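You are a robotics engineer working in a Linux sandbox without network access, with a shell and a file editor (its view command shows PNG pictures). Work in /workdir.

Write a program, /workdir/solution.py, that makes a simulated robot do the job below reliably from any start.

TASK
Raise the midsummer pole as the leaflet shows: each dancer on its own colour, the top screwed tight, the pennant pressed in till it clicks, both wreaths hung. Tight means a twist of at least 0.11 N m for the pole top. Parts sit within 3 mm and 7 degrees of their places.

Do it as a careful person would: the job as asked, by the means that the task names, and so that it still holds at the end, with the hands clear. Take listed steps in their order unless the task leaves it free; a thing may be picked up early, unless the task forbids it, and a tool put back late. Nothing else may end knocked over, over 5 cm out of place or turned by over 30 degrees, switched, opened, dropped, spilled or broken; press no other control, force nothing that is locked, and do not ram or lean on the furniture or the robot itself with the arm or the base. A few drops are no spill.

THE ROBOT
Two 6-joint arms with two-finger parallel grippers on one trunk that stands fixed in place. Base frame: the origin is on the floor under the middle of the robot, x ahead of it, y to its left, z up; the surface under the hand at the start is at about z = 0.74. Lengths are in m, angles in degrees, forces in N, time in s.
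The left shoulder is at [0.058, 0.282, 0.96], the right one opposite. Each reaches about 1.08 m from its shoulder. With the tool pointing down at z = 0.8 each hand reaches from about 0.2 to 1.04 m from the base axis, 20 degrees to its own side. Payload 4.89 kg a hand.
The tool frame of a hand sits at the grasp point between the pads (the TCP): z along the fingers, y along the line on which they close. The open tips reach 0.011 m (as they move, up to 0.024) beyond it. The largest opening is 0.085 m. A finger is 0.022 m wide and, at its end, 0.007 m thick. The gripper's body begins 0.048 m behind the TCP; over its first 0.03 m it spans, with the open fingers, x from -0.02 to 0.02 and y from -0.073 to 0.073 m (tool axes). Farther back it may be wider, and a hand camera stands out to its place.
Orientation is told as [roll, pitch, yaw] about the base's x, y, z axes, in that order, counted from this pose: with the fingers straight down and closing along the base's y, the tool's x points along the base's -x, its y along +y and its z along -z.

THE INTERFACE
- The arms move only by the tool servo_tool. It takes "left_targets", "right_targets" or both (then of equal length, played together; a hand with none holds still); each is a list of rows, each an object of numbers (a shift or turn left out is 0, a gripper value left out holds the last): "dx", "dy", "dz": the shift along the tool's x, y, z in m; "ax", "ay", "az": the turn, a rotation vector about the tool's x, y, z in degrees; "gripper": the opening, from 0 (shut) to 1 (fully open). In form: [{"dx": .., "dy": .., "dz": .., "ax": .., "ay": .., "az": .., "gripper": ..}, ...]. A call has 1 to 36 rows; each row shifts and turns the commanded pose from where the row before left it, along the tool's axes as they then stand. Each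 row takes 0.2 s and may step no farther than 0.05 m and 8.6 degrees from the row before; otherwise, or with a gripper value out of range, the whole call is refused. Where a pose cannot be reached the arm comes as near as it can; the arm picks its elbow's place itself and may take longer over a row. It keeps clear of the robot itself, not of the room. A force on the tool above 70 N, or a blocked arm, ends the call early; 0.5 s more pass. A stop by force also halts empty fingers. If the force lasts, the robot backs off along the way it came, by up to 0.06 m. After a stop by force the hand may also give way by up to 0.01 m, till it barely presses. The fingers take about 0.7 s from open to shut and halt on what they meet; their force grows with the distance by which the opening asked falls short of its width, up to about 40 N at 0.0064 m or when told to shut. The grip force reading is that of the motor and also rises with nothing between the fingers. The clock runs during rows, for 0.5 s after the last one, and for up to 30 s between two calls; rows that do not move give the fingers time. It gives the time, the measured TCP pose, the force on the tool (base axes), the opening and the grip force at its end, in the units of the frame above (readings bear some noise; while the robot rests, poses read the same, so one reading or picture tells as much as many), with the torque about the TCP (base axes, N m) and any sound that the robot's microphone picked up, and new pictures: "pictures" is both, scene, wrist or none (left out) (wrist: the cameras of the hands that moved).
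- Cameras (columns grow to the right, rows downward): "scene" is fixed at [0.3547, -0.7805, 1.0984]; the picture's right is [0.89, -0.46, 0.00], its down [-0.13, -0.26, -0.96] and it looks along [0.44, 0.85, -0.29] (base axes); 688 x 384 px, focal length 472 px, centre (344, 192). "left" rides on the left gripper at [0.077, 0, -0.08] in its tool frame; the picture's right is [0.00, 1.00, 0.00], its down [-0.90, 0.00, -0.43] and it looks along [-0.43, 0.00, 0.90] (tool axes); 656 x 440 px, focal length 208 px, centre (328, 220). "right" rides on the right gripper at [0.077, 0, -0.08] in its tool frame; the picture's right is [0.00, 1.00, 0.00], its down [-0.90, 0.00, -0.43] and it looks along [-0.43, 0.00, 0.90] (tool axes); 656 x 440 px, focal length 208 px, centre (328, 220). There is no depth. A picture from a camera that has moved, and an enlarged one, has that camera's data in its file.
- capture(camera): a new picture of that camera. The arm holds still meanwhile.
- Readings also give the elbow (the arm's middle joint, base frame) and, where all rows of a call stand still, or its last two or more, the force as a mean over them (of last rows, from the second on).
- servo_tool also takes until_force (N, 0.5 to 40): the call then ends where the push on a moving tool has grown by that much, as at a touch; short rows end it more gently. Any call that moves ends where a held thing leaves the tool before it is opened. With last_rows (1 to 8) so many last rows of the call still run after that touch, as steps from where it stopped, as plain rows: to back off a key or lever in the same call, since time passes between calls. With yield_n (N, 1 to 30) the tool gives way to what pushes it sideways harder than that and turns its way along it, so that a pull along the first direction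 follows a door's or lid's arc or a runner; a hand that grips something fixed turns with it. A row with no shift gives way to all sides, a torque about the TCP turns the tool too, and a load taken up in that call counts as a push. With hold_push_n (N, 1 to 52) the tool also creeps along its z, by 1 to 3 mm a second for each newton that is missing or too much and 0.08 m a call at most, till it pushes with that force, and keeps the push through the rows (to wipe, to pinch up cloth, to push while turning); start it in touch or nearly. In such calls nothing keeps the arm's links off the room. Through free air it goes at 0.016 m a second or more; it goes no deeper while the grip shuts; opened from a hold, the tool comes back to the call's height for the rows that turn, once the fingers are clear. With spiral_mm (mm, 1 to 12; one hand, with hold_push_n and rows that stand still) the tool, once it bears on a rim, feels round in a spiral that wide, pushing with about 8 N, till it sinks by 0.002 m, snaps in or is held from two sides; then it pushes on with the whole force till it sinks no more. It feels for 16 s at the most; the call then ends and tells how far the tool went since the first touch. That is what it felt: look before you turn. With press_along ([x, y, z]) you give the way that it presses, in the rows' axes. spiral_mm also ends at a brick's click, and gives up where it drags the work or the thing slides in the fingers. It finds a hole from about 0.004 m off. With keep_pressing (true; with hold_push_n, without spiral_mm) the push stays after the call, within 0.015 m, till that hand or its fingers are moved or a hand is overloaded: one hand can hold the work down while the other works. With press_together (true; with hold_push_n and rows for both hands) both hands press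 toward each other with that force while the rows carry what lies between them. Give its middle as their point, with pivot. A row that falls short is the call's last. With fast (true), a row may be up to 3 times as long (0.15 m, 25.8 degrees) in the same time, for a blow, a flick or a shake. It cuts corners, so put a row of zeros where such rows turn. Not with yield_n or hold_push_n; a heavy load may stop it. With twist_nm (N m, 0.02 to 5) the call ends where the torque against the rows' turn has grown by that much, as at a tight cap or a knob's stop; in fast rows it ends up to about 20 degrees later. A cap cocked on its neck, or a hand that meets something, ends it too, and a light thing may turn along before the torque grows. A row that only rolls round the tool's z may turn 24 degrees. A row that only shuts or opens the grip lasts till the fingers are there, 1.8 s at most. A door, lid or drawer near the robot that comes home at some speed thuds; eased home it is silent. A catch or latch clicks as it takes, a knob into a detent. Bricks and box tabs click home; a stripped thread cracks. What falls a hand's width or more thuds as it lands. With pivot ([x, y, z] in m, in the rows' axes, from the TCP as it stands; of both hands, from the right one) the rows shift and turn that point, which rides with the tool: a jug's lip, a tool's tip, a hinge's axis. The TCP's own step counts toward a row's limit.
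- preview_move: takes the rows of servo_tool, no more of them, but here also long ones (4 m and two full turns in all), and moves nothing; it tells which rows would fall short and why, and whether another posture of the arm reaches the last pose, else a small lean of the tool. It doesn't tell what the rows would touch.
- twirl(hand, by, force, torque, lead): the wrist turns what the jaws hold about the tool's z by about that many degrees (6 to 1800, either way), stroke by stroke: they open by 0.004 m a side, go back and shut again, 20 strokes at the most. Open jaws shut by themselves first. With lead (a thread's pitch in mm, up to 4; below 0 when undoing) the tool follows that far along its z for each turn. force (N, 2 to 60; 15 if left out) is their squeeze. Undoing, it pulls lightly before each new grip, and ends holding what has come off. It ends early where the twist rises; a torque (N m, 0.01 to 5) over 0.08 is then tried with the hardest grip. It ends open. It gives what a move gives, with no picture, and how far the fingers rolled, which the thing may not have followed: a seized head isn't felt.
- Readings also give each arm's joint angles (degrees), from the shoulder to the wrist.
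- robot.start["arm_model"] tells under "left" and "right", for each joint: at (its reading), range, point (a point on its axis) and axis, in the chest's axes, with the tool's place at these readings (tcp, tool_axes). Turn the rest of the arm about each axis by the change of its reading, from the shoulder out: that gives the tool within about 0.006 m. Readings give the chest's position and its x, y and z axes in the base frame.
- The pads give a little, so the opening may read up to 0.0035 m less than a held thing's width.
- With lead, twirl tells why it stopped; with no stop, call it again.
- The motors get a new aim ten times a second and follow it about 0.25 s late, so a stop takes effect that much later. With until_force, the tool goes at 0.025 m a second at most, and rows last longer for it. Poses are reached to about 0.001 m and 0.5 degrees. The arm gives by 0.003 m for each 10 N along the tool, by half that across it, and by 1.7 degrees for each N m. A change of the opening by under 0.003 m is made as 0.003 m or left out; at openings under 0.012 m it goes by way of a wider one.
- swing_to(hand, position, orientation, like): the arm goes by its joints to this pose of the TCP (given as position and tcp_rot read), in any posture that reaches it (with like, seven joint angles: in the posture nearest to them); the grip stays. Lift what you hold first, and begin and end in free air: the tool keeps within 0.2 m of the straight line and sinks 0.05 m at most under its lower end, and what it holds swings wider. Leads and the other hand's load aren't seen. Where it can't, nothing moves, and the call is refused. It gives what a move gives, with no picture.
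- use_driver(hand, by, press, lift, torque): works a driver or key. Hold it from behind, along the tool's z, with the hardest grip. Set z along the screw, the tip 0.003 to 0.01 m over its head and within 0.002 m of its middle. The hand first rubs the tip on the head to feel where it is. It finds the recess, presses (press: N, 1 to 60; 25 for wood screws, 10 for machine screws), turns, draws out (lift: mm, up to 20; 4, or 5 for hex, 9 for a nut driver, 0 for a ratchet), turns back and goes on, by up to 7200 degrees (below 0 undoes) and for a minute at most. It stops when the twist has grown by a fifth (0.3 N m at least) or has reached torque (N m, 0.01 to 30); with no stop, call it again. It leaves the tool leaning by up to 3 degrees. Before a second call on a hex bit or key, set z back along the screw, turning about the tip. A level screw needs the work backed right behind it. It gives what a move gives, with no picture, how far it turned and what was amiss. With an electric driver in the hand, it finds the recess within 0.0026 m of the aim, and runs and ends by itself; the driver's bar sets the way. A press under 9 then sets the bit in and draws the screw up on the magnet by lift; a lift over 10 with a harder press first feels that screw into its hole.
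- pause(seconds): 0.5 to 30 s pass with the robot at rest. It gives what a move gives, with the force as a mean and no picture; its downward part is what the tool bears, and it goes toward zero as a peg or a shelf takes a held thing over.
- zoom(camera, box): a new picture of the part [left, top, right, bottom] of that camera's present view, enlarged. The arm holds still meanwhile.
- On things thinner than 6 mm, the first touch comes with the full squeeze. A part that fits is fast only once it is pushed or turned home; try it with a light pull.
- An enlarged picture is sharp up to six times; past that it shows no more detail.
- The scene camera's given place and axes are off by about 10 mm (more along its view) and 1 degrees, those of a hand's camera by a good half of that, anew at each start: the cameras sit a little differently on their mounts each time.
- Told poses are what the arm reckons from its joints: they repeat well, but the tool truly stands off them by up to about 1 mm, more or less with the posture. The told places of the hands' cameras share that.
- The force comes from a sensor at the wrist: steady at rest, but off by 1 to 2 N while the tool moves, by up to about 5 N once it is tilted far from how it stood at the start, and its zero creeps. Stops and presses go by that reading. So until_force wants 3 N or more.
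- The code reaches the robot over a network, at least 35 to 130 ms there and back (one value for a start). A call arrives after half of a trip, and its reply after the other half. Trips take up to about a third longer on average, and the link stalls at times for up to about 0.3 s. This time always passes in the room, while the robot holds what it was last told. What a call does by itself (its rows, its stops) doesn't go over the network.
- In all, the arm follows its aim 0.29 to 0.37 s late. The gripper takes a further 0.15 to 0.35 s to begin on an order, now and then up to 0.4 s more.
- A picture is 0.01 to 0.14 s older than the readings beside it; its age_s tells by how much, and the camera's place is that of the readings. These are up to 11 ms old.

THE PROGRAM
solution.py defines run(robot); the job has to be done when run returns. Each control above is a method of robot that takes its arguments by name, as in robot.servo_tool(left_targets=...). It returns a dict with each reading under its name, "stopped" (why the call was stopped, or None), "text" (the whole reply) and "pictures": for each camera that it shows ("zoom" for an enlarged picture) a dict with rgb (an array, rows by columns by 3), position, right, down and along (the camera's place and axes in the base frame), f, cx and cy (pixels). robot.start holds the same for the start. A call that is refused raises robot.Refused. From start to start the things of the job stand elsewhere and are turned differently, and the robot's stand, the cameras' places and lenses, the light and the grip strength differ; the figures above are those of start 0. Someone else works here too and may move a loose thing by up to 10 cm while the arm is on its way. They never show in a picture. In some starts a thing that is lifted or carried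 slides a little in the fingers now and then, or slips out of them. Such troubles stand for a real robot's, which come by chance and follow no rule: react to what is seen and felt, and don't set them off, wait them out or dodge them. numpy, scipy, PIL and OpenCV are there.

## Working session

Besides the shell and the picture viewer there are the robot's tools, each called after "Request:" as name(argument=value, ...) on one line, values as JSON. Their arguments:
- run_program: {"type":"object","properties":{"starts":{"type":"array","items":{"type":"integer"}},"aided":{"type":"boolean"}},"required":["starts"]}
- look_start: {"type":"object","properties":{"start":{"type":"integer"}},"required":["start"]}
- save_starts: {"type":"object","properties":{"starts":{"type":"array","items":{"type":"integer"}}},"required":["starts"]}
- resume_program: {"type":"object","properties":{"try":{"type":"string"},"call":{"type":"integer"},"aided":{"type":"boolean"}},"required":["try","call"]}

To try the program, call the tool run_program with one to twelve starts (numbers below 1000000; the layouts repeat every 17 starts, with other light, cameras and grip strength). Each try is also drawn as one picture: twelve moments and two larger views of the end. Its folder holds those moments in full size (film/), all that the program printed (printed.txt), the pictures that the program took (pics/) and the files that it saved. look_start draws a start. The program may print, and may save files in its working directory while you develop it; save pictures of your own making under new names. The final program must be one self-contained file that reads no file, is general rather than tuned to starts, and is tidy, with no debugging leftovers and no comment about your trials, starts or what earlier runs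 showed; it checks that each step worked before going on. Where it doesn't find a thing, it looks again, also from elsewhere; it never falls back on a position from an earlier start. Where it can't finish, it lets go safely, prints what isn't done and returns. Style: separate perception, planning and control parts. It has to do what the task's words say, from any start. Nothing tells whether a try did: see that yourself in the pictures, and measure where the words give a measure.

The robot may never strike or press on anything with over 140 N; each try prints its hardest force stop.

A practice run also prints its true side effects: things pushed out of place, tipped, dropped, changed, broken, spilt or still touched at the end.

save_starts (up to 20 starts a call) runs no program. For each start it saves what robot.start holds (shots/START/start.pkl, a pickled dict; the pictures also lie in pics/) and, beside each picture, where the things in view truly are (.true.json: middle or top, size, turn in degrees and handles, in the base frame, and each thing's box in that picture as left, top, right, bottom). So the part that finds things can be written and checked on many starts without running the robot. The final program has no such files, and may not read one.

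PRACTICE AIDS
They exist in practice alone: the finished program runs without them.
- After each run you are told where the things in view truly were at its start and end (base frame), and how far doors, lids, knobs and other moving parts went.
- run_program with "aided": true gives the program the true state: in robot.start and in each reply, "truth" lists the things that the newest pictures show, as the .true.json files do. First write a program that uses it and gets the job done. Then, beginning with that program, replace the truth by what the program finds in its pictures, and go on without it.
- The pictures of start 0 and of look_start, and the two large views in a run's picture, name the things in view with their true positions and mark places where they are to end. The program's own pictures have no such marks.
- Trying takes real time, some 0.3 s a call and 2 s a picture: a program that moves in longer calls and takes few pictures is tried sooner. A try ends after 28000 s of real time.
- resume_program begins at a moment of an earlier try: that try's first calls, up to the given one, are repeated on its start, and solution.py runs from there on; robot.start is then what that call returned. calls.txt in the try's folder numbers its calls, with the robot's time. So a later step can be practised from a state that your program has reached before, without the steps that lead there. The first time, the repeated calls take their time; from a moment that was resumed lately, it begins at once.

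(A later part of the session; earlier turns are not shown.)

```bash
cd /workdir; cat src/f_control.py dev_tail.py
```

```text
# =============================================================================
# CONTROL: moving and gripping
# =============================================================================
STRIDE, SWING = 0.04, 8.0       # the most that one row shifts and turns in free air


class Mishap(Exception):
    """A step did not go as it should."""


def eased(way, pace):
    """Poses, one for each row, that follow a line of poses and start and stop gently."""
    steps = [max(moved / STRIDE, turning / SWING) / pace + 1e-9 for moved, turning in map(gap, way, way[1:])]
    marks = np.r_[0, np.cumsum(steps)]
    if marks[-1] < 0.05:
        return way[-1:]
    count = int(np.ceil(marks[-1])) + 3
    speeds = np.minimum(1, (np.minimum(np.arange(count), np.arange(count)[::-1]) + 0.5) / 3)
    along = np.interp(np.cumsum(speeds) / speeds.sum() * marks[-1], marks, np.arange(len(way)))
    indices = np.minimum(along.astype(int), len(way) - 2)
    return [between(way[index], way[index + 1], at - index) for index, at in zip(indices, along)]


class Hand:
    """An arm with its gripper."""

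    def __init__(self, robot, side, readings):
        self.robot, self.side = robot, side
        self.readings = readings            # the robot's last reply, shared by both hands
        self.errors = np.zeros(6)           # of the joints' readings
        self.aim = self.tool                # the commanded pose
        self.holds, self.held = None, None  # the name of the lifted part, and its pose in the tool's frame
        self.way_out = None                 # while the fingers are round a thing: how wide to open, how far to back

    def read(self, name):
        return np.array(self.readings[f"{self.side}_{name}"], float)

    @property
    def tool(self):
        rot = Rotation.from_euler("xyz", self.read("tcp_rot"), degrees=True).as_matrix()
        return corrected(self.side, pose(self.read("position"), rot @ DOWN), self.errors)

    @property
    def opening(self):
        return float(self.read("opening"))

    @property
    def roll(self):
        """The last joint's angle, counted about the tool's z."""
        return -SIDES[self.side] * float(self.read("joint angles")[-1])

    def heard(self, *sounds):
        lines = [line for line in self.readings["text"].split("\n") if line.startswith("heard")]
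        return any(sound in line for sound in sounds for line in lines)

    def send(self, rows, **options):
        """Plays the rows; tells whether the robot stopped before their end."""
        self.readings.update(self.robot.servo_tool(**{self.side + "_targets": rows}, **options))
        stopped = bool(self.readings["stopped"])
        if stopped and self.holds and not options:
            self.readings.update(self.robot.pause(seconds=1.5))
        if stopped or "hold_push_n" in options:
            self.aim = self.tool
        if self.holds and self.opening < 0.002:
            name, self.holds, self.way_out = self.holds, None, None
            raise Mishap(f"the {name} slipped out of the fingers")
        return stopped

    def play(self, poses, **options):
        """Takes the tool through the poses, one in each row; tells whether it was stopped."""
        for first in range(0, len(poses), 36):
            rows = []
            for there in poses[first:first + 36]:
                step, self.aim = inverse(self.aim) @ there, there
                values = np.r_[step[:3, 3], turn_vector(step[:3, :3])]
                rows.append(dict(zip(("dx", "dy", "dz", "ax", "ay", "az"), map(float, values))))
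            if self.send(rows, **options):
                return True
        return False

    def follow(self, legs, pace=1.0):
        """Moves through free air along legs, each a list of poses, and comes to rest."""
        poses = [self.aim]
        for leg in legs:
            poses += eased(poses[-1:] + leg, pace)
        goal = poses[-1]
        stopped = self.play(poses[1:] + [goal] * 2)
        distance, angle = gap(self.tool, goal)
        if stopped or distance > 0.008 or angle > 5:
            self.aim = self.tool
            raise Mishap(f"the {self.side} arm was held up")
        if distance > 0.001 or angle > 0.8:
            self.aim = self.tool
            self.play([goal] * 2)

    def move(self, goal, pace=0.5):
        self.follow([[goal]], pace)

    def trim(self, goal):
        """Moves to a near pose, and takes out what the arm falls short of it."""
        self.move(goal, 0.25)
        for _ in range(3):
            distance, angle = gap(self.tool, goal)
            if 0.0004 < distance < 0.008 or 0.3 < angle < 5:
                self.play([goal @ inverse(self.tool) @ self.aim] * 2)

    def feel(self, shift, force, step=0.004):
        """Moves straight on till something pushes back with that force; tells whether it did."""
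        count = int(norm(shift) / step) + 1
        poses = [shifted(self.aim, shift * (index + 1) / count) for index in range(count)]
        return self.play(poses, until_force=force)

    def rest(self):
        self.play([self.aim] * 2)

    def pressing(self, way, force):
        return dict(hold_push_n=force, press_along=[float(value) for value in way @ self.aim[:3, :3]])

    def spiral(self, way):
        """Feels round for the hole on whose rim the held part bears."""
        self.play([self.aim] * 2, spiral_mm=3.5, **self.pressing(way, 8))

    def waggle(self, way, centre, angle):
        """Turns the held part about its way in, pressing lightly, so that a square tenon may find its hole."""
        self.play([turned(self.aim, turn(way, angle * share), centre) for share in (0, 0, 1 / 3, 2 / 3, 1, 1, 1)],
                  **self.pressing(way, 5))

    def wipe(self, shift):
        """Moves by that level shift, pressing down lightly."""
        count = int(norm(shift) / 0.004) + 1
        self.play([shifted(self.aim, shift * index / count) for index in range(count + 1)], **self.pressing(-Z, 3))

    def open(self, width):
        self.holds = None
        self.send([{"gripper": min(width / OPEN, 1.0)}])

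    def shut(self):
        self.send([{"gripper": 0.0}])

    def let_go(self):
        """Opens the fingers, and draws them back from what they are round."""
        (width, back), self.way_out = self.way_out, None
        self.open(width)
        self.move(backed(self.aim, back), 0.3)

    def roll_by(self, angle, step, **options):
        """Rolls the tool about its z; tells whether it was stopped."""
        count = int(abs(angle) / step) + 1
        poses = [self.aim @ pose(rot=turn(Z, angle * (index + 1) / count)) for index in range(count)]
        return self.play(poses, **options)


# ---- development only
import pickle as _pickle, time as _time, traceback as _tb, os as _os
_T = []; _LOG = []; _DEPTH = [0]; _NOW = [0.0]; _LAST = [None]
def _note(*a): _T.append('%4d %6.1f ' % (len(_LOG), _NOW[0]) + '  ' * _DEPTH[0] + ' '.join(str(x) for x in a))
def _v(v, k=1, d=1): return '[' + ' '.join('%.*f' % (d, x * k) for x in np.ravel(v)) + ']'
def _show(a):
    if isinstance(a, str): return a
    if isinstance(a, np.integer): return str(a)
    if isinstance(a, Hand): return a.side
    if isinstance(a, Drag): return 'drag(%.1f %s %s lean%.0f)' % (a.cost, a.side, _v(a.shift, 1e3, 0), angle_between(a.tool[:3, 2], -Z))
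    if isinstance(a, Carry): return 'carry(%.1f %s w%.0f c%.1f tilt%.0f sp%.0f goal%s)' % (a.cost, a.side, a.grip.width * 1e3, a.grip.cost, angle_between(a.grip.tool[:3, 2], -Z), a.spare * 1e3, _v(a.goal[:3, 3], 1e3, 0))
    if isinstance(a, np.ndarray) and a.shape == (4, 4): return _v(a[:3, 3], 1e3)
    if isinstance(a, np.ndarray) and a.shape == (3,): return _v(a, 1e3)
    if isinstance(a, (int, float, bool, np.bool_)): return '%.4g' % a
    return ''
class _Rec:
    def __init__(self, robot):
        self._r = robot; self.start = robot.start; self.Refused = robot.Refused; _LOG.append(('start', {}, robot.start))
    def __getattr__(self, name):
        def call(**k):
            out = getattr(self._r, name)(**k)
            slim = dict(out); slim['pictures'] = {c: {q: w for q, w in p.items() if q != 'rgb'} for c, p in out.get('pictures', {}).items()}
            _LOG.append((name, k, slim)); _NOW[0] = out.get('time', _NOW[0])
            odd = [l[:200] for l in out['text'].split('\n') if name == 'servo_tool' and l and not l.startswith(('left_', 'right_', 'time', 'chest', 'left joints', 'right joints', 'stops so', 'hardest'))]
            odd = [l for l in odd if 'as much as was asked' not in l]
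            if odd: _note('!!', odd)
            return out
        return call
def _wrap(cls, name, after=None):
    f = getattr(cls, name)
    def g(self, *a, **k):
        if not after: _note(name, *[_show(x) for x in a])
        _DEPTH[0] += 1
        try: out = f(self, *a, **k)
        except Mishap as e:
            if not getattr(e, 'said', 0): _note('MISHAP', e); e.said = 1; _SAID.append('%d:%s' % (len(_LOG), e))
            raise
        finally: _DEPTH[0] -= 1
        if after: _note(name, *[_show(x) for x in a], '->', _show(out), after(self, a, out))
        return out
    setattr(cls, name, g)
_SAID = []
def _hs(h, a, out): return 'at%s F%s M%s w%.1f' % (_v(h.tool[:3, 3], 1e3), _v(h.read('wrist_force')), _v(h.read('moment'), 1, 2), h.opening * 1e3)
for _n, _f in list(vars(Job).items()):
    if callable(_f) and _n not in ('__init__', 'seating', 'left_to_do', 'advance', 'bring_foot', 'carry_out', 'reach_in', 'note_seated', 'feel_in', 'slip_on', 'look_at', 'look_at_parent', 'look_at_foot', 'look_in_hand', 'travel', 'look_at_face', 'crossbar_shift'): _wrap(Job, _n)
_wrap(Job, 'travel', lambda s, a, o: 'lean %.0f roll %.0f' % (angle_between(a[0].tool[:3, 2], -Z), a[0].roll))
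for _n in ('look_at_face', 'crossbar_shift'): _wrap(Job, _n, lambda s, a, o: '')
for _n in ('feel', 'shut', 'rest', 'spiral', 'waggle', 'wipe'): _wrap(Hand, _n, _hs)
_wrap(Hand, 'roll_by', lambda h, a, o: 'roll %.0f ' % h.roll + _hs(h, a, o))
_wrap(Hand, 'trim', lambda h, a, o: 'err%s %.1f' % (_v(h.tool[:3, 3] - a[0][:3, 3], 1e3), gap(h.tool, a[0])[1]))
_FITS = []
def _fitnote(tag, name, frame, r, ax=np.eye(3)):
    _note('~', tag, name, 'sup %.2f/%.2f sc %.2f' % (r.support, r.proof, r.score), 'at', _v(r.frame[:3, 3], 1e3), 'd', _v((r.frame[:3, 3] - frame[:3, 3]) @ ax, 1e3), _v(turn_vector(r.frame[:3, :3] @ frame[:3, :3].T) @ ax))
_fit_part, _find, _calibrate, _pih = fit_part, find, calibrate, pose_in_hand; _QUIET = [0]
def fit_part(views, name, frame, spread, reaches=COARSE[1:], axes=np.eye(3), pivot=None):
    r = _fit_part(views, name, frame, spread, reaches, axes, pivot)
    if not _QUIET[0]:
        _fitnote({SHAKEN: 'shaken', KEYED: 'keyed', ON_LEVEL: 'level', IN_SEAT: 'seat', SLID: 'slid', ANYHOW: 'any'}.get(tuple(spread), 'firm'), name, frame, r, axes)
        if len(views) == 1: _FITS.append(dict(call=len(_LOG) - 1, name=name, frame=frame, out=r.frame, camera=views[0].camera, tool=views[0].tool, spread=tuple(spread), axes=axes, pivot=pivot, sup=r.support, score=r.score,
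            screens=[(next((n for n, p in PARTS.items() if p.model is m), None), f) for m, f in views[0].screens]))
    return r
def find(views, scene, name, *a, **k):
    _QUIET[0] += 1
    try: r = _find(views, scene, name, *a, **k)
    finally: _QUIET[0] -= 1
    if len(views) > 1 or not r: _note('~ find', name, r and 'sup %.2f sc %.2f at %s yaw %.0f zz %.2f' % (r.support, r.score, _v(apply(r.frame, PARTS[name].model.centre), 1e3), heading(r.frame[:3, 0]), r.frame[2, 2]))
    return r
def pose_in_hand(view, name, frame, touch):
    _QUIET[0] += 1
    try: r = _pih(view, name, frame, touch)
    finally: _QUIET[0] -= 1
    _fitnote('hand', name, frame, r, view.tool[:3, :3])
    _FITS.append(dict(call=len(_LOG) - 1, name=name, frame=frame, out=r.frame, spread=FIRM, axes=view.tool[:3, :3], pivot=apply(frame, touch), screens=[]))
    return r
_lean = fit_leaning
def fit_leaning(views, name, flat, table):
    _QUIET[0] += 1
    try: r = _lean(views, name, flat, table)
    finally: _QUIET[0] -= 1
    if r is not flat: _fitnote('lean', name, flat.frame, r)
    return r
def calibrate(side, s, foot, h):
    r = _calibrate(side, s, foot, h)
    if r:
        m, e, f = r; d = inverse(CAMERA) @ m
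        _note('~ mount', _v(d[:3, 3], 1e3, 2), _v(turn_vector(d[:3, :3]), 1, 2), 'foot', _v(f[:3, 3], 1e3), 'n', len(s), 'joints', _v(e[1:5], 1, 2))
    return r
_run = run; _JOBS = []; _init = Job.__init__
def _keep(self, robot): _JOBS.append(self); _init(self, robot)
Job.__init__ = _keep
def run(robot):
    t0 = _time.process_time()
    try: _run(_Rec(robot))
    except Exception: _note(_tb.format_exc()); print(_tb.format_exc()[-500:])
    finally:
        if _SAID: print('at', [x.split(':')[0] for x in _SAID])
        print('sim %.0f cpu %.0f calls %d' % (_NOW[0], _time.process_time() - t0, len(_LOG)))
        open('trace.txt', 'w').write('\n'.join(_T) + '\n')
        _pickle.dump(dict(log=_LOG, fits=_FITS, colours={s: e.table_colour for s, e in _JOBS[-1].eyes.items()}, mounts={s: e.mount for s, e in _JOBS[-1].eyes.items()}, errors={s: h.errors for s, h in _JOBS[-1].hands.items()}, frames=_JOBS[-1].scene.frames), open('log.pkl', 'wb'))
MOST_MISHAPS = 3
```

```bash
cd /workdir; cat src/e_plan.py | sed -n 1,300p
```

```text
# =============================================================================
# PLANNING: what the arms reach, where they pass freely, how each part is carried
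# =============================================================================
LINK_RADII = np.array([0.06, 0.067, 0.058, 0.05])        # with a margin
CORNERS = np.array(list(itertools.product((0, 1), repeat=3)))
OPEN = 0.085
ROOMY, TIGHT = 0.009, 0.0008                            # clearance on the way, and at the work itself

Carry = namedtuple("Carry", "cost side grip goal spare")    # spare: how much wider than the part the fingers open
Drag = namedtuple("Drag", "cost side tool shift")


def hand_boxes(width):
    """The half of the hand on the tool's +y side, as (low corner, high corner) of boxes."""
    half, tip = width / 2, tip_reach(width)
    return np.array([
        [(-0.011, half, tip - 0.037), (0.011, half + 0.007, tip)],
        [(-0.011, half, tip - 0.037), (0.011, half + 0.0135, tip - 0.005)],
        [(-0.018, half, tip - 0.050), (0.018, half + 0.024, tip - 0.030)],
        [(-0.020, half, -0.062), (0.020, half + 0.034, tip - 0.038)],
        [(-0.021, 0, -0.100), (0.021, 0.076, -0.052)],
        [(-0.040, 0, -0.150), (0.040, 0.042, -0.075)],
        [(0.030, 0, -0.128), (0.101, 0.026, -0.079)],
        [(-0.059, 0, -0.124), (0.0, 0.021, -0.082)]])


def box_points(boxes):
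    """The corners of each box of the hand, and of its mirror image."""
    points = (boxes[:, :1] + CORNERS * (boxes[:, 1:] - boxes[:, :1])).reshape(-1, 3)
    return np.vstack([points, points * (1, -1, 1)])


def parked(side):
    return pose((0.55, 0.42 * SIDES[side], 1.12), tool_axes(0, 10))


class Scene:
    """Where the things are believed to be."""

    def __init__(self):
        self.frames = {}
        self.fitted = []            # the parts that sit in their places
        self.finished = set()       # those of them that have had their last touch: turned, tightened or pressed
        self.failures = []          # the grips that have been tried in vain
        self.stays = {side: parked(side) for side in SIDES}     # where each hand is while the other works
        self.table, self.edge = 0.74, 0.6
        self.rooms = {}

    def forget(self, name):
        """Gives up the place of a thing, and of all that sits on it."""
        self.frames.pop(name, None)
        self.fitted, self.finished = [other for other in self.fitted if other != name], self.finished - {name}
        for other in self.fitted:
            if PARTS[other].parent == name:
                self.forget(other)

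    def in_rack(self, name):
        return name in ("pole", "pennant") and self.frames[name][2, 2] > 0.9 and not self.near_seat(name, self.frames[name])

    def has_seat(self, name):
        return PARTS[name].parent in ["foot"] + self.fitted

    def near_seat(self, name, frame):
        return self.has_seat(name) and gap(frame, self.seats(name)[0][0])[0] < 0.025 and frame[2, 2] > 0.9

    def note_in_seat(self, name, frame):
        """Notes a part that stands in its place. It counts as fitted, unless it is a pennant that points amiss."""
        self.frames[name] = PARTS[name].squared(frame)
        if name != "pennant" or abs(wrap(heading(frame[:3, 0]) - heading(self.seats(name)[0][0][:3, 0]))) < 4.5:
            self.fitted.append(name)

    def ground_of(self, name, frame):
        """The part on which this one lies at that pose, if it is not on the table; else its own name."""
        lowest = apply(frame, PARTS[name].model.points)[:, 2].min()
        if self.near_seat(name, frame):
            return PARTS[name].parent
        return "foot" if lowest > self.table + FOOT_TOP - 0.005 else name

    def others(self, *names):
        return [(PARTS[name].model, frame) for name, frame in self.frames.items() if name not in names]

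    def room(self, side, *left_out):
        """The free space for that arm; it is worked out anew only when something has changed."""
        frames = [frame for _, frame in self.others(*left_out)] + [self.stays[other_side(side)]]
        key = side, self.table, np.round(frames, 4).tobytes()
        if key not in self.rooms:
            if len(self.rooms) > 40:
                self.rooms.clear()
            self.rooms[key] = Room(self, side, left_out)
        return self.rooms[key]

    def seats(self, name):
        """The poses in which a part sits in its place, and the direction in which it goes there."""
        part = PARTS[name]
        parent = self.frames[part.parent]
        if name == "pennant":
            parent = pose(parent[:3, 3], axes_from(parent[:3, 2], self.frames["foot"][:3, 1]))
        if name in WREATHS and parent[1, 0] * SIDES[name.split()[0]] < 0:
            parent = parent @ pose(rot=turn(Z, 180))
        return [parent @ part.seat @ twin for twin in part.twins], -parent[:3, 0 if name in WREATHS else 2]

    def copy(self):
        scene = Scene()
        vars(scene).update(vars(self), frames=dict(self.frames), fitted=list(self.fitted), stays=dict(self.stays))
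        return scene

    def before(self, name):
        """The scene as it will be when it is this part's turn."""
        scene = self.copy()
        for earlier in ORDER[:ORDER.index(name)] * (name not in DANCERS):
            if earlier not in scene.fitted:
                scene.frames[earlier] = scene.seats(earlier)[0][0]
                scene.fitted.append(earlier)
        return scene

    def move_foot(self, frame):
        """Puts the foot there, with all that sits on it."""
        change, self.frames["foot"] = frame @ inverse(self.frames["foot"]), frame
        for name in self.fitted:
            self.frames[name] = change @ self.frames[name]


class Room:
    """The free space for one arm, with some things left out of account."""

    def __init__(self, scene, side, left_out):
        self.side, self.table, self.edge = side, scene.table, scene.edge
        clouds = [(apply(frame, model.cloud), model.grain) for model, frame in scene.others(*left_out)]
        tool = scene.stays[other_side(side)]
        clouds.append((apply(tool, box_points(hand_boxes(0.02))), 0.012))
        joints = joints_for(other_side(side), tool)
        if joints is not None:
            clouds += [(np.linspace(*ends, 8), 0.05) for ends in arm_at(other_side(side), joints)[1]]
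        self.tree = cKDTree(np.vstack([points for points, _ in clouds]))
        self.points = np.ascontiguousarray(self.tree.data.T, np.float32)
        self.radii = np.concatenate([np.full(len(points), radius, np.float32) for points, radius in clouds])
        self.costs = {}

    def ball_gap(self, middles, radius):
        distances, nearest = self.tree.query(middles, distance_upper_bound=np.max(radius) + 0.06)
        return (distances - radius - self.radii[nearest % len(self.radii)]).min()

    def gaps(self, joints, width, load=None):
        """How far arm, hand and load (points in the tool's frame) stay from the things, and from the table."""
        tool, links = arm_at(self.side, joints)
        boxes = hand_boxes(width)
        local = np.float32(tool[:3, :3].T) @ (self.points - np.float32(tool[:3, 3:]))
        local[1] = np.abs(local[1])
        near = np.flatnonzero((local[1] < 0.095) & (np.abs(local[0] - 0.02) < 0.1) & (np.abs(local[2] + 0.06) < 0.11))
        local, (low, high) = local[:, None, near], np.float32(boxes.transpose(1, 2, 0)[..., None])
        outside = np.maximum(np.maximum(low - local, local - high), 0) ** 2
        things = (np.sqrt((outside[0] + outside[1] + outside[2]).min(axis=0)) - self.radii[near]).min(initial=0.02)
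        balls = np.vstack([np.linspace(*links[0], 11)[3:10], *np.linspace(links[1:, 0], links[1:, 1], 5)])
        radii = np.r_[np.full(7, LINK_RADII[0]), np.tile(LINK_RADII[1:], 5)]
        things = min(things, self.ball_gap(balls, radii))
        over = np.maximum([self.edge - balls[:, 0], balls[:, 2] - self.table], 0)
        table = min((np.hypot(*over) - radii).min(), apply(tool, box_points(boxes))[:, 2].min() - self.table)
        if load is not None:
            load = apply(tool, load)
            things, table = min(things, self.ball_gap(load, 0.002)), min(table, load[:, 2].min() - self.table)
        return things, table

    def cost(self, tool, width):
        """How unwelcome a pose is for work: inf if it is out of reach or touches something."""
        if tool[2, 2] > 0.2 or tool[2, 3] < self.table:
            return np.inf
        key = (np.round(tool[:3], 4) + 0.0).tobytes(), width
        if key not in self.costs:
            joints = joints_for(self.side, tool)
            things, table = (0, 0) if joints is None else self.gaps(joints, width)
            self.costs[key] = np.inf
            if min(things, table) > TIGHT:
                slack = np.minimum(joints - JOINT_RANGES[:, 0], JOINT_RANGES[:, 1] - joints)
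                self.costs[key] = (4 * max(0, 1 - things / 0.012) ** 2 + 2 * (np.maximum(0, 1 - slack / 18) ** 2).sum()
                                   + abs(joints[5]) / 300)
        return self.costs[key]

    def cost_along(self, tool, shift, width):
        """The worst cost on a straight move from that pose."""
        worst = 0.0
        for share in (0, 1, 0.3, 0.6):
            worst = max(worst, self.cost(shifted(tool, share * shift), width)) if worst < np.inf else worst
        return worst

    def reachable(self, tool):
        """Joint angles for the pose, drawn toward the shoulder as far as need be."""
        inward = unit((shoulder(self.side) - tool[:3, 3]) * (1, 1, 0))
        options = (joints_for(self.side, shifted(tool, pull * inward)) for pull in np.arange(0, 0.3, 0.02))
        return next((joints for joints in options if joints is not None), None)

    def leg(self, start, end, width, load, margin):
        """Closely spaced joint angles that take the TCP about straight from start to end; None if that isn't free."""
        knots = [start, end]
        for _ in range(2):
            for index in range(len(knots) - 1, 0, -1):
                middle = (knots[index - 1] + knots[index]) / 2
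                places = [arm_at(self.side, joints)[0][:3, 3] for joints in knots[index - 1:index + 1]]
                better = joints_for(self.side, pose(np.mean(places, axis=0), arm_at(self.side, middle)[0][:3, :3]))
                knots.insert(index, middle if better is None or np.abs(better - middle).max() > 30 else better)
                if min(self.gaps(knots[index], width, load)) < margin:
                    return None
        moved, turning = gap(arm_at(self.side, start)[0], arm_at(self.side, end)[0])
        count = int(max(moved + 0.002 * turning, 0.002 * abs(end[5] - start[5])) / 0.045) + 1
        way = [a + (b - a) * step / count for a, b in zip(knots, knots[1:]) for step in range(1, count + 1)]
        return way if all(min(self.gaps(joints, width, load)) > margin for joints in way) else None

    def route(self, start, goal, width, load=None, floor=0.08):
        """A low, free way between two poses, as a few legs, each a list of poses; None if there is none."""
        ends = self.reachable(start), joints_for(self.side, goal)
        if ends[0] is None or ends[1] is None:
            return None
        margins = [min(ROOMY, min(self.gaps(joints, width, load)) - MM) for joints in ends]
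        margin = max(min(margins), 0.004)

        @functools.lru_cache(None)
        def way_out(end, height, step):
            tool = (start, goal)[end]
            via = self.reachable(shifted(tool, np.r_[step, max(height - tool[2, 3], 0)]))
            return None if via is None else self.leg(ends[end], via, width, load, margins[end])

        def effort(option):
            nearest = min(start[0, 3] + option[1][0], goal[0, 3] + option[2][0])
            off_table = load is not None and nearest < self.edge + 0.05
            return option[0] + norm(option[1]) + norm(option[2]) + 0.3 * off_table

        def ways_across(first, last):
            """Straight over; or first, while turning, to a corner that lies beside the last pose."""
            yield [self.leg(first, last, width, load, margin)]
            here, there = (arm_at(self.side, joints)[0] for joints in (first, last))
            corner = self.reachable(shifted(there, 0.9 * (here[1, 3] - there[1, 3]) * Y))
            final = None if corner is None else self.leg(corner, last, width, load, margin)
            yield [final and self.leg(first, corner, width, load, margin), final]

        low, high = sorted(tool[2, 3] + max(0, floor - self.gaps(joints, width, load)[1])
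                           for tool, joints in zip((start, goal), ends))
        heights = [low, (low + high) / 2] + [high + rise for rise in (0, 0.02, 0.045, 0.08, 0.12, 0.17, 0.23, 0.3)]
        steps = [(0, 0), (-0.04, 0), (-0.16, 0)] + [tuple(0.07 * level(angle)[:2]) for angle in range(0, 360, 45)]
        for height, first, last in sorted(itertools.product(heights, steps, steps), key=effort):
            out, back = way_out(0, height, first), way_out(1, height, last)
            for across in ways_across(out[-1], back[-1]) if out and back else ():
                if all(across):
                    return [[arm_at(self.side, joints)[0] for joints in leg]
                            for leg in (out, *across, back[-2::-1] + [ends[1]])]
        return None


def stand_off(name, grip):
    """How far the hand must draw back for its fingers to be well clear of the part."""
    behind = tip_reach(grip.width) - apply(inverse(grip.tool), PARTS[name].model.points)[:, 2]
    return float(np.clip(behind.max() + 0.014, 0.05, 0.085))


def lift_for(name):
    return PARTS[name].entry + 0.016 if name in ("pole", "pennant", "crossbar") else 0.03


def hover_for(name):
    """How far before its seat a part first halts: over the heads of the dancers, if it goes on the foot."""
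    part = PARTS[name]
    return 0.086 - part.seat[2, 3] if part.parent == "foot" else part.entry + 0.025


def attempt_of(name, side, grip):
    return name, side, grip.tool.tobytes()


def taking_cost(room, name, frame, grip, lift=0.0):
    """The cost of taking a part by that grip, and the spare opening with which to come."""
    tool = frame @ grip.tool
    cost = room.cost_along(tool, lift * Z, grip.width)
    if cost == np.inf:
        return cost, 0.0
    back = -stand_off(name, grip) * tool[:3, 2]
    return min((max(cost, room.cost_along(tool, back, min(grip.width + spare, OPEN))) + extra, spare)
               for spare, extra in ((0.016, 0), (0.008, 0.7)))


def putting_cost(room, name, goal, way, grip, hover):
    tool = goal @ grip.tool
    cost = room.cost_along(tool, -hover * way, grip.width)
    if cost == np.inf:
        return cost
    return max(cost, room.cost_along(tool, -stand_off(name, grip) * tool[:3, 2], min(grip.width + 0.008, OPEN)))


def best_carry(scene, name, frame, goals, limit, way=None):
    """The best way to take a part from frame, in a single grip, to one of the goals.

    Given the way into them, they are its seats; else they are on the table."""
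    part, seated, best = PARTS[name], way is not None, None
    grips, spare_grips = part.grips_for(frame)
    grips, hover, way = (grips, hover_for(name), way) if seated else (grips + spare_grips, 0.025, -Z)
    for side in SIDES:
        taking = scene.room(side, name, scene.ground_of(name, frame))
        putting = scene.room(side, name, part.parent if seated else name)
        across = max(0.0, -2.0 * SIDES[side] * (frame[1, 3] + goals[0][1, 3]))
        for grip in sorted(grips, key=lambda grip: grip.cost):
            if grip.cost + across >= limit:
```

```bash
cd /workdir; cat src/e_plan.py | sed -n 300,551p
```

```text
            if grip.cost + across >= limit:
                break
            cost, spare = taking_cost(taking, name, frame, grip, lift_for(name))
            cost += grip.cost + across + 1.5 * scene.failures.count(attempt_of(name, side, grip))
            for goal in goals:
                if cost < limit:
                    total = cost + putting_cost(putting, name, goal, way, grip, hover) + gap(frame, goal)[1] / 400
                    if total < limit:
                        best, limit = Carry(total, side, grip, goal, spare), total
    return best


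def carry_home(scene, name, frame=None, limit=12.0):
    """The best way to take a part to its place in a single grip, when its turn has come.

    A pennant that lies flat is stood in the top any way round, to be taken anew from above."""
    scene = scene.before(name)
    frame = scene.frames[name] if frame is None else frame
    seats, way = scene.seats(name)
    if name == "pennant" and frame[2, 2] < 0.5:
        seats = [seats[0] @ spin for spin in spins(24)]
    return best_carry(scene, name, frame, seats, limit, way)


def free_spots(scene, name, site):
    """Places on the table, well clear of all else and of the foot's site, the handiest first."""
    taken = cKDTree(np.vstack([apply(frame, model.cloud)[:, :2] for model, frame in scene.others(name)]))
    spots = np.array(list(itertools.product(scene.edge + np.arange(0.08, 0.27, 0.03), np.arange(-0.3, 0.4, 0.03))))
    free = np.minimum(taken.query(spots)[0], np.linalg.norm(spots - site[:2], axis=1) - 0.11) - PARTS[name].model.radius
    merit = 8 * np.minimum(free, 0.05) - np.abs(spots[:, 0] - site[0]) - 0.7 * np.abs(spots[:, 1] - site[1])
    merit -= 0.3 * np.linalg.norm(spots - scene.frames[name][:2, 3], axis=1)
    kept = []
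    for index in np.argsort(-merit):
        if free[index] > 0.015 and all(norm(spots[index] - spot[:2]) > 0.07 for spot in kept):
            kept.append(np.r_[spots[index], scene.table])
    return kept


def placings(part, frame, spot):
    """The ways to set a part down on a spot, each as a list of poses that are the same for it."""
    choices = [[pose(spot) @ resting(part.model) @ twin for twin in part.twins]] * part.round
    if frame[2, 2] < 0.9 or not part.round:
        rest = resting(part.model, part.settled(frame))
        choices += [[pose(spot) @ spin @ rest] for spin in spins(12)]
    return choices


def carry_aside(scene, name, site=None, twice=False):
    """A way to set a part down where it is easily taken on to its place, or, given a site, off the foot's way.

    With twice, it may have to be set down once more on its way."""
    def onward(first, limit):
        if site is not None:
            return first
        if not twice:
            return carry_home(scene, name, first.goal, limit)
        then = scene.copy()
        then.frames[name] = part.squared(first.goal)
        return best_carry(then, name, then.frames[name], placings(part, first.goal, spot)[0], limit)

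    part, frame, best = PARTS[name], scene.frames[name], None
    if scene.in_rack(name) or twice and not part.round:
        return None
    for rank, spot in enumerate(free_spots(scene, name, scene.frames["foot"][:3, 3] if site is None else site)[:6]):
        for goals in placings(part, frame, spot):
            limit = (best.cost if best else 16.0 + 4 * twice) - 0.5 * rank
            first = best_carry(scene, name, frame, goals, limit)
            then = first and onward(first, limit - first.cost)
            if then:
                best = first._replace(cost=first.cost + then.cost + 0.5 * rank)
    return best


def drag_shifts(scene, name, site):
    """Level shifts that would take a part into the open, each with its cost, the cheapest first."""
    part, frame = PARTS[name], scene.frames[name]
    cloud, others = apply(frame, part.model.cloud[::2]), np.vstack([apply(at, m.cloud) for m, at in scene.others(name)])
    in_way, in_plan = cKDTree(others[others[:, 2] > cloud[:, 2].min() + 0.003]), cKDTree(others[:, :2])
    middle, options = apply(frame, part.model.centre), []
    for angle, distance in itertools.product(range(0, 360, 20), (0.02, 0.04, 0.065, 0.09)):
        shift = distance * level(angle)
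        end = middle + shift
        passing = np.mean([in_way.query(cloud + share * shift)[0].min() < 0.002 for share in np.arange(0.1, 1.1, 0.1)])
        free = in_plan.query(cloud[:, :2] + shift[:2])[0].min()
        free = free if site is None else min(free, norm((end - site)[:2]) - 0.085 - part.model.radius)
        rolling = part.round * (1 - abs(frame[:3, 2] @ level(angle)))
        away = max(0, norm(end[:2] - (scene.edge + 0.12, 0.1)) - 0.15)
        if end[0] > min(scene.edge + 0.06, middle[0]):
            options.append((100 * passing * distance + 120 * max(0, 0.03 - free) + 8 * distance + rolling + 20 * away, shift))
    return sorted(options, key=lambda option: option[0])


def best_drag(scene, name, site=None):
    """The best way to drag a part that cannot be gripped, with the shut finger tips pressed on it; or None."""
    part, frame, best = PARTS[name], scene.frames[name], None
    touch = apply(frame, part.touch) + part.girth * Z
    if scene.in_rack(name) or scene.failures.count(("drag", name)) > 3:
        return None
    for side in SIDES:
        room, tools = scene.room(side, name, scene.ground_of(name, frame)), []
        for yaw, lean in itertools.product(range(0, 360, 30), (0, 15, -15, 30, -30, 45, -45)):
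            rot = tool_axes(yaw, lean)
            tool = pose(touch - rot @ (-0.011 * np.sign(rot[2, 0].round(6)), 0, tip_reach(0)), rot)
            tools.append((room.cost_along(tool, -0.05 * rot[:, 2], 0.0) + abs(lean) / 30, tool))
        for (cost, shift), (effort, tool) in itertools.product(drag_shifts(scene, name, site)[:24],
                                                               sorted(tools, key=lambda option: option[0])[:6]):
            cost += effort + 2 * scene.failures.count((name, shift.tobytes()))
            if cost < (best.cost if best else np.inf) and room.cost_along(tool, shift, 0.0) < np.inf:
                if room.cost_along(shifted(tool, shift), -0.05 * tool[:3, 2], 0.0) < np.inf:
                    best = Drag(cost, side, tool, shift)
    return best


def free_release(scene, side, name, tool, held):
    """A pose at which the held part, as it hangs, is a little over a free spot of the table."""
    then = scene.copy()
    then.frames[name] = tool @ held
    for spot in free_spots(then, name, scene.frames["foot"][:3, 3]):
        there = pose(spot + 0.02 * Z) @ resting(PARTS[name].model, then.frames[name][:3, :3]) @ inverse(held)
        for rise in (0, 0.02, 0.04):
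            if scene.room(side).cost(shifted(there, rise * Z), OPEN / 2) < np.inf:
                return shifted(there, rise * Z)
    return parked(side)


def site_cost(scene, frame):
    """How ill a pose of the foot suits the work: the hands must reach over it, with the crossbar facing them."""
    place = frame[:3, 3]
    near, far = sorted(SIDES, key=lambda side: norm(shoulder(side) - scene.frames["rack"][:3, 3]))
    reach = max(norm((place - shoulder(near))[:2]) - 0.78, norm((place - shoulder(far))[:2]) - 0.83)
    askew = abs(wrap(heading(frame[:3, 0]) - 90, 180))
    if reach > 0.035 or askew > 31 or not 0.105 < place[0] - scene.edge < 0.19:
        return np.inf
    return (max(reach, 0) / 0.03) ** 2 + (askew / 30) ** 2 + (max(0, scene.edge + 0.125 - place[0]) / 0.025) ** 2


def plan_site(scene):
    """Where to slide the foot, and the loose parts that are in the way of that."""
    frame, options = scene.frames["foot"], []
    clouds = {name: apply(there, PARTS[name].model.cloud)[::4, :2] for name, there in scene.frames.items()
              if name not in ["foot"] + scene.fitted}
    yaws = sorted(heading(frame[:3, 0]) + wrap(yaw - heading(frame[:3, 0]), 180) for yaw in range(60, 121, 10))
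    for x, y in itertools.product(scene.edge + np.arange(0.11, 0.19, 0.01), np.arange(-0.2, 0.2, 0.01)):
        sites = [pose((x, y, frame[2, 3]), turn(Z, yaw)) for yaw in yaws]
        cost, site = min(((site_cost(scene, site) + gap(frame, site)[1] / 90, site) for site in sites),
                         key=lambda option: option[0])
        if cost < np.inf:
            way = cKDTree(np.linspace(frame[:2, 3], (x, y), 12))
            blockers = [name for name, cloud in clouds.items() if way.query(cloud)[0].min() < 0.075 + 0.008]
            for name, cloud in clouds.items():
                wanted = 0.09 if name in FIXTURES else 0.03
                cost += 2 * np.clip(1 - (np.linalg.norm(cloud - (x, y), axis=1).min() - 0.075) / wanted, 0, 1) ** 2
            if not set(blockers) & {*FIXTURES, "pole", "pennant"}:
                options.append((cost + 6 * gap(frame, site)[0] + 3 * len(blockers), site, blockers))
    best = np.inf, None, []
    for cost, site, blockers in sorted(options, key=lambda option: option[0])[:60]:
        if cost < best[0]:
            then = scene.copy()
            then.move_foot(site)
            for name in {"pole", "pennant"} - set(scene.fitted):
                cost += max(0, (carry_home(then, name, limit=7) or [20])[0] - 3.3)
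            best = min(best, (cost, site, blockers), key=lambda option: option[0])
    return best[1:]


def best_slide(scene, site):
    """The best hand and grip with which to slide the foot to the site: by two free pegs, or by the pole."""
    frame, options = scene.frames["foot"], []
    name, grips = ("pole", POLE_HOLDS) if "pole" in scene.fitted else ("foot", PARTS["foot"].grips)
    for side in SIDES:
        room = scene.room(side, "foot", name)
        for grip in grips:
            cost, spare = taking_cost(room, name, scene.frames[name], grip)
            tool, joints = inverse(frame) @ scene.frames[name] @ grip.tool, []
            if cost < np.inf:
                way = [between(frame, site, share) @ tool for share in np.linspace(0, 1, 8)]
                cost += max(room.cost(step, min(grip.width + spare, OPEN)) for step in way)
                joints = [joints_for(side, step) for step in way]
            if cost < np.inf and np.abs(np.diff(joints, axis=0)).max() < 90:
                options.append(Carry(cost + grip.cost, side, grip, site, spare))
    return min(options, key=lambda carry: carry.cost, default=None)


def rolled(side, tool, roll):
    """The pose turned about its own z, so that the last joint stands at that angle; None if it is out of reach."""
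    joints = joints_for(side, tool)
    joints = joints_for(side, tool @ pose(rot=turn(Z, 90))) if joints is None else joints
    return None if joints is None else arm_at(side, np.r_[joints[:5], roll])[0]


def best_turning(scene, name, handy):
    """The hand that can turn a fitted dancer farthest, the handy one if it will do, and the range of its roll."""
    back, options = stand_off(name, TURN_GRIP), []
    for side in SIDES:
        room = scene.room(side, name, "foot")
        tools = {roll: rolled(side, scene.frames[name] @ TURN_GRIP.tool, roll) for roll in range(-160, 161, 20)}
        free = {roll: tool is not None and room.cost_along(tool, back * Z, TURN_GRIP.width + 0.008) < np.inf
                for roll, tool in tools.items()}
        runs = [list(run) for is_free, run in itertools.groupby(free, free.get) if is_free]
        options += [(run[-1] - run[0] + 90 * (side == handy), side, run[0], run[-1]) for run in runs if len(run) > 2]
    return max(options)[1:] if options else None


def best_screwing(scene):
    """The best hold on the pole that leaves the other hand free to turn the top; None if there is none."""
    tool, options = scene.frames["top"] @ SCREW_GRIP.tool, []
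    for side in SIDES:
        room = scene.room(other_side(side), "pole")
        holds = [(*taking_cost(room, "pole", scene.frames["pole"], grip), grip) for grip in POLE_HOLDS]
        turning = [rolled(side, tool, roll) for roll in range(-150, 151, 30)]
        for cost, spare, grip in sorted(holds, key=lambda hold: hold[0] + hold[2].cost)[:4]:
            if cost < np.inf and turning[0] is not None:
                then = scene.copy()
                then.stays[other_side(side)] = scene.frames["pole"] @ grip.tool
                free, back = then.room(side, "top", "pole", "crossbar"), stand_off("top", SCREW_GRIP)
                cost += grip.cost + max(free.cost_along(step, back * Z, 0.034) for step in turning)
                options.append(Carry(cost, other_side(side), grip, scene.frames["pole"], spare))
    return min((carry for carry in options if carry.cost < np.inf), key=lambda carry: carry.cost, default=None)


def best_press(scene, place):
    """The hand, and its pose, with which to press down at that place."""
    options = [(side, pose(place, tool_axes(yaw))) for side in SIDES for yaw in range(-90, 91, 30)]
    return min(options, key=lambda option: scene.room(option[0], "pennant").cost_along(option[1], 0.03 * Z, 0.03))


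def outlook(scene, side, x, y, yaw):
    """A free pose, high over that place or near it, from which to look at the table; None if there is none."""
    tools = (pose((x - back, y, z), tool_axes(yaw, 16)) for back in (0, 0.05, 0.1) for z in (1.1, 1.15))
    return next((tool for tool in tools if scene.room(side).cost_along(tool, -0.01 * Z, OPEN) < 2.5), None)


def viewpoint(point, yaw, lean, roll, distance):
    """A tool pose that shows the point clear of the fingers, looking along that yaw and lean, rolled about the ray."""
    ray = turn(Z, yaw) @ turn(Y, -lean) @ -Z
    rot = turn(ray, roll) @ tool_axes(yaw, lean - 13)
    return pose(point - distance * ray - rot @ CAMERA[:3, 3], rot)


def calibration_poses(scene, side, count=7):
    """Free poses that show the foot from directions as different as may be, in the order of the wrist's roll."""
    point, room, options = scene.frames["foot"][:3, 3], scene.room(side), []
    for yaw, lean, roll in itertools.product((0, 35, -35), (5, 18, 30, 42), range(-135, 136, 45)):
        tools = (viewpoint(point, heading(point - shoulder(side)) + yaw, lean, roll, distance)
                 for distance in np.arange(0.31, 0.5, 0.02))
        options += itertools.islice((tool for tool in tools if room.cost(shifted(tool, -0.01 * Z), OPEN) < 1.2), 1)
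    chosen = options[:1]
    while len(chosen) < min(count, len(options)):
        novelty = [min(gap(tool, other)[1] + 2 * angle_between(tool[2, :3], other[2, :3]) for other in chosen)
                   for tool in options]
        chosen.append(options[np.argmax(novelty)])
    return sorted(chosen, key=lambda tool: joints_for(side, tool)[5])
```

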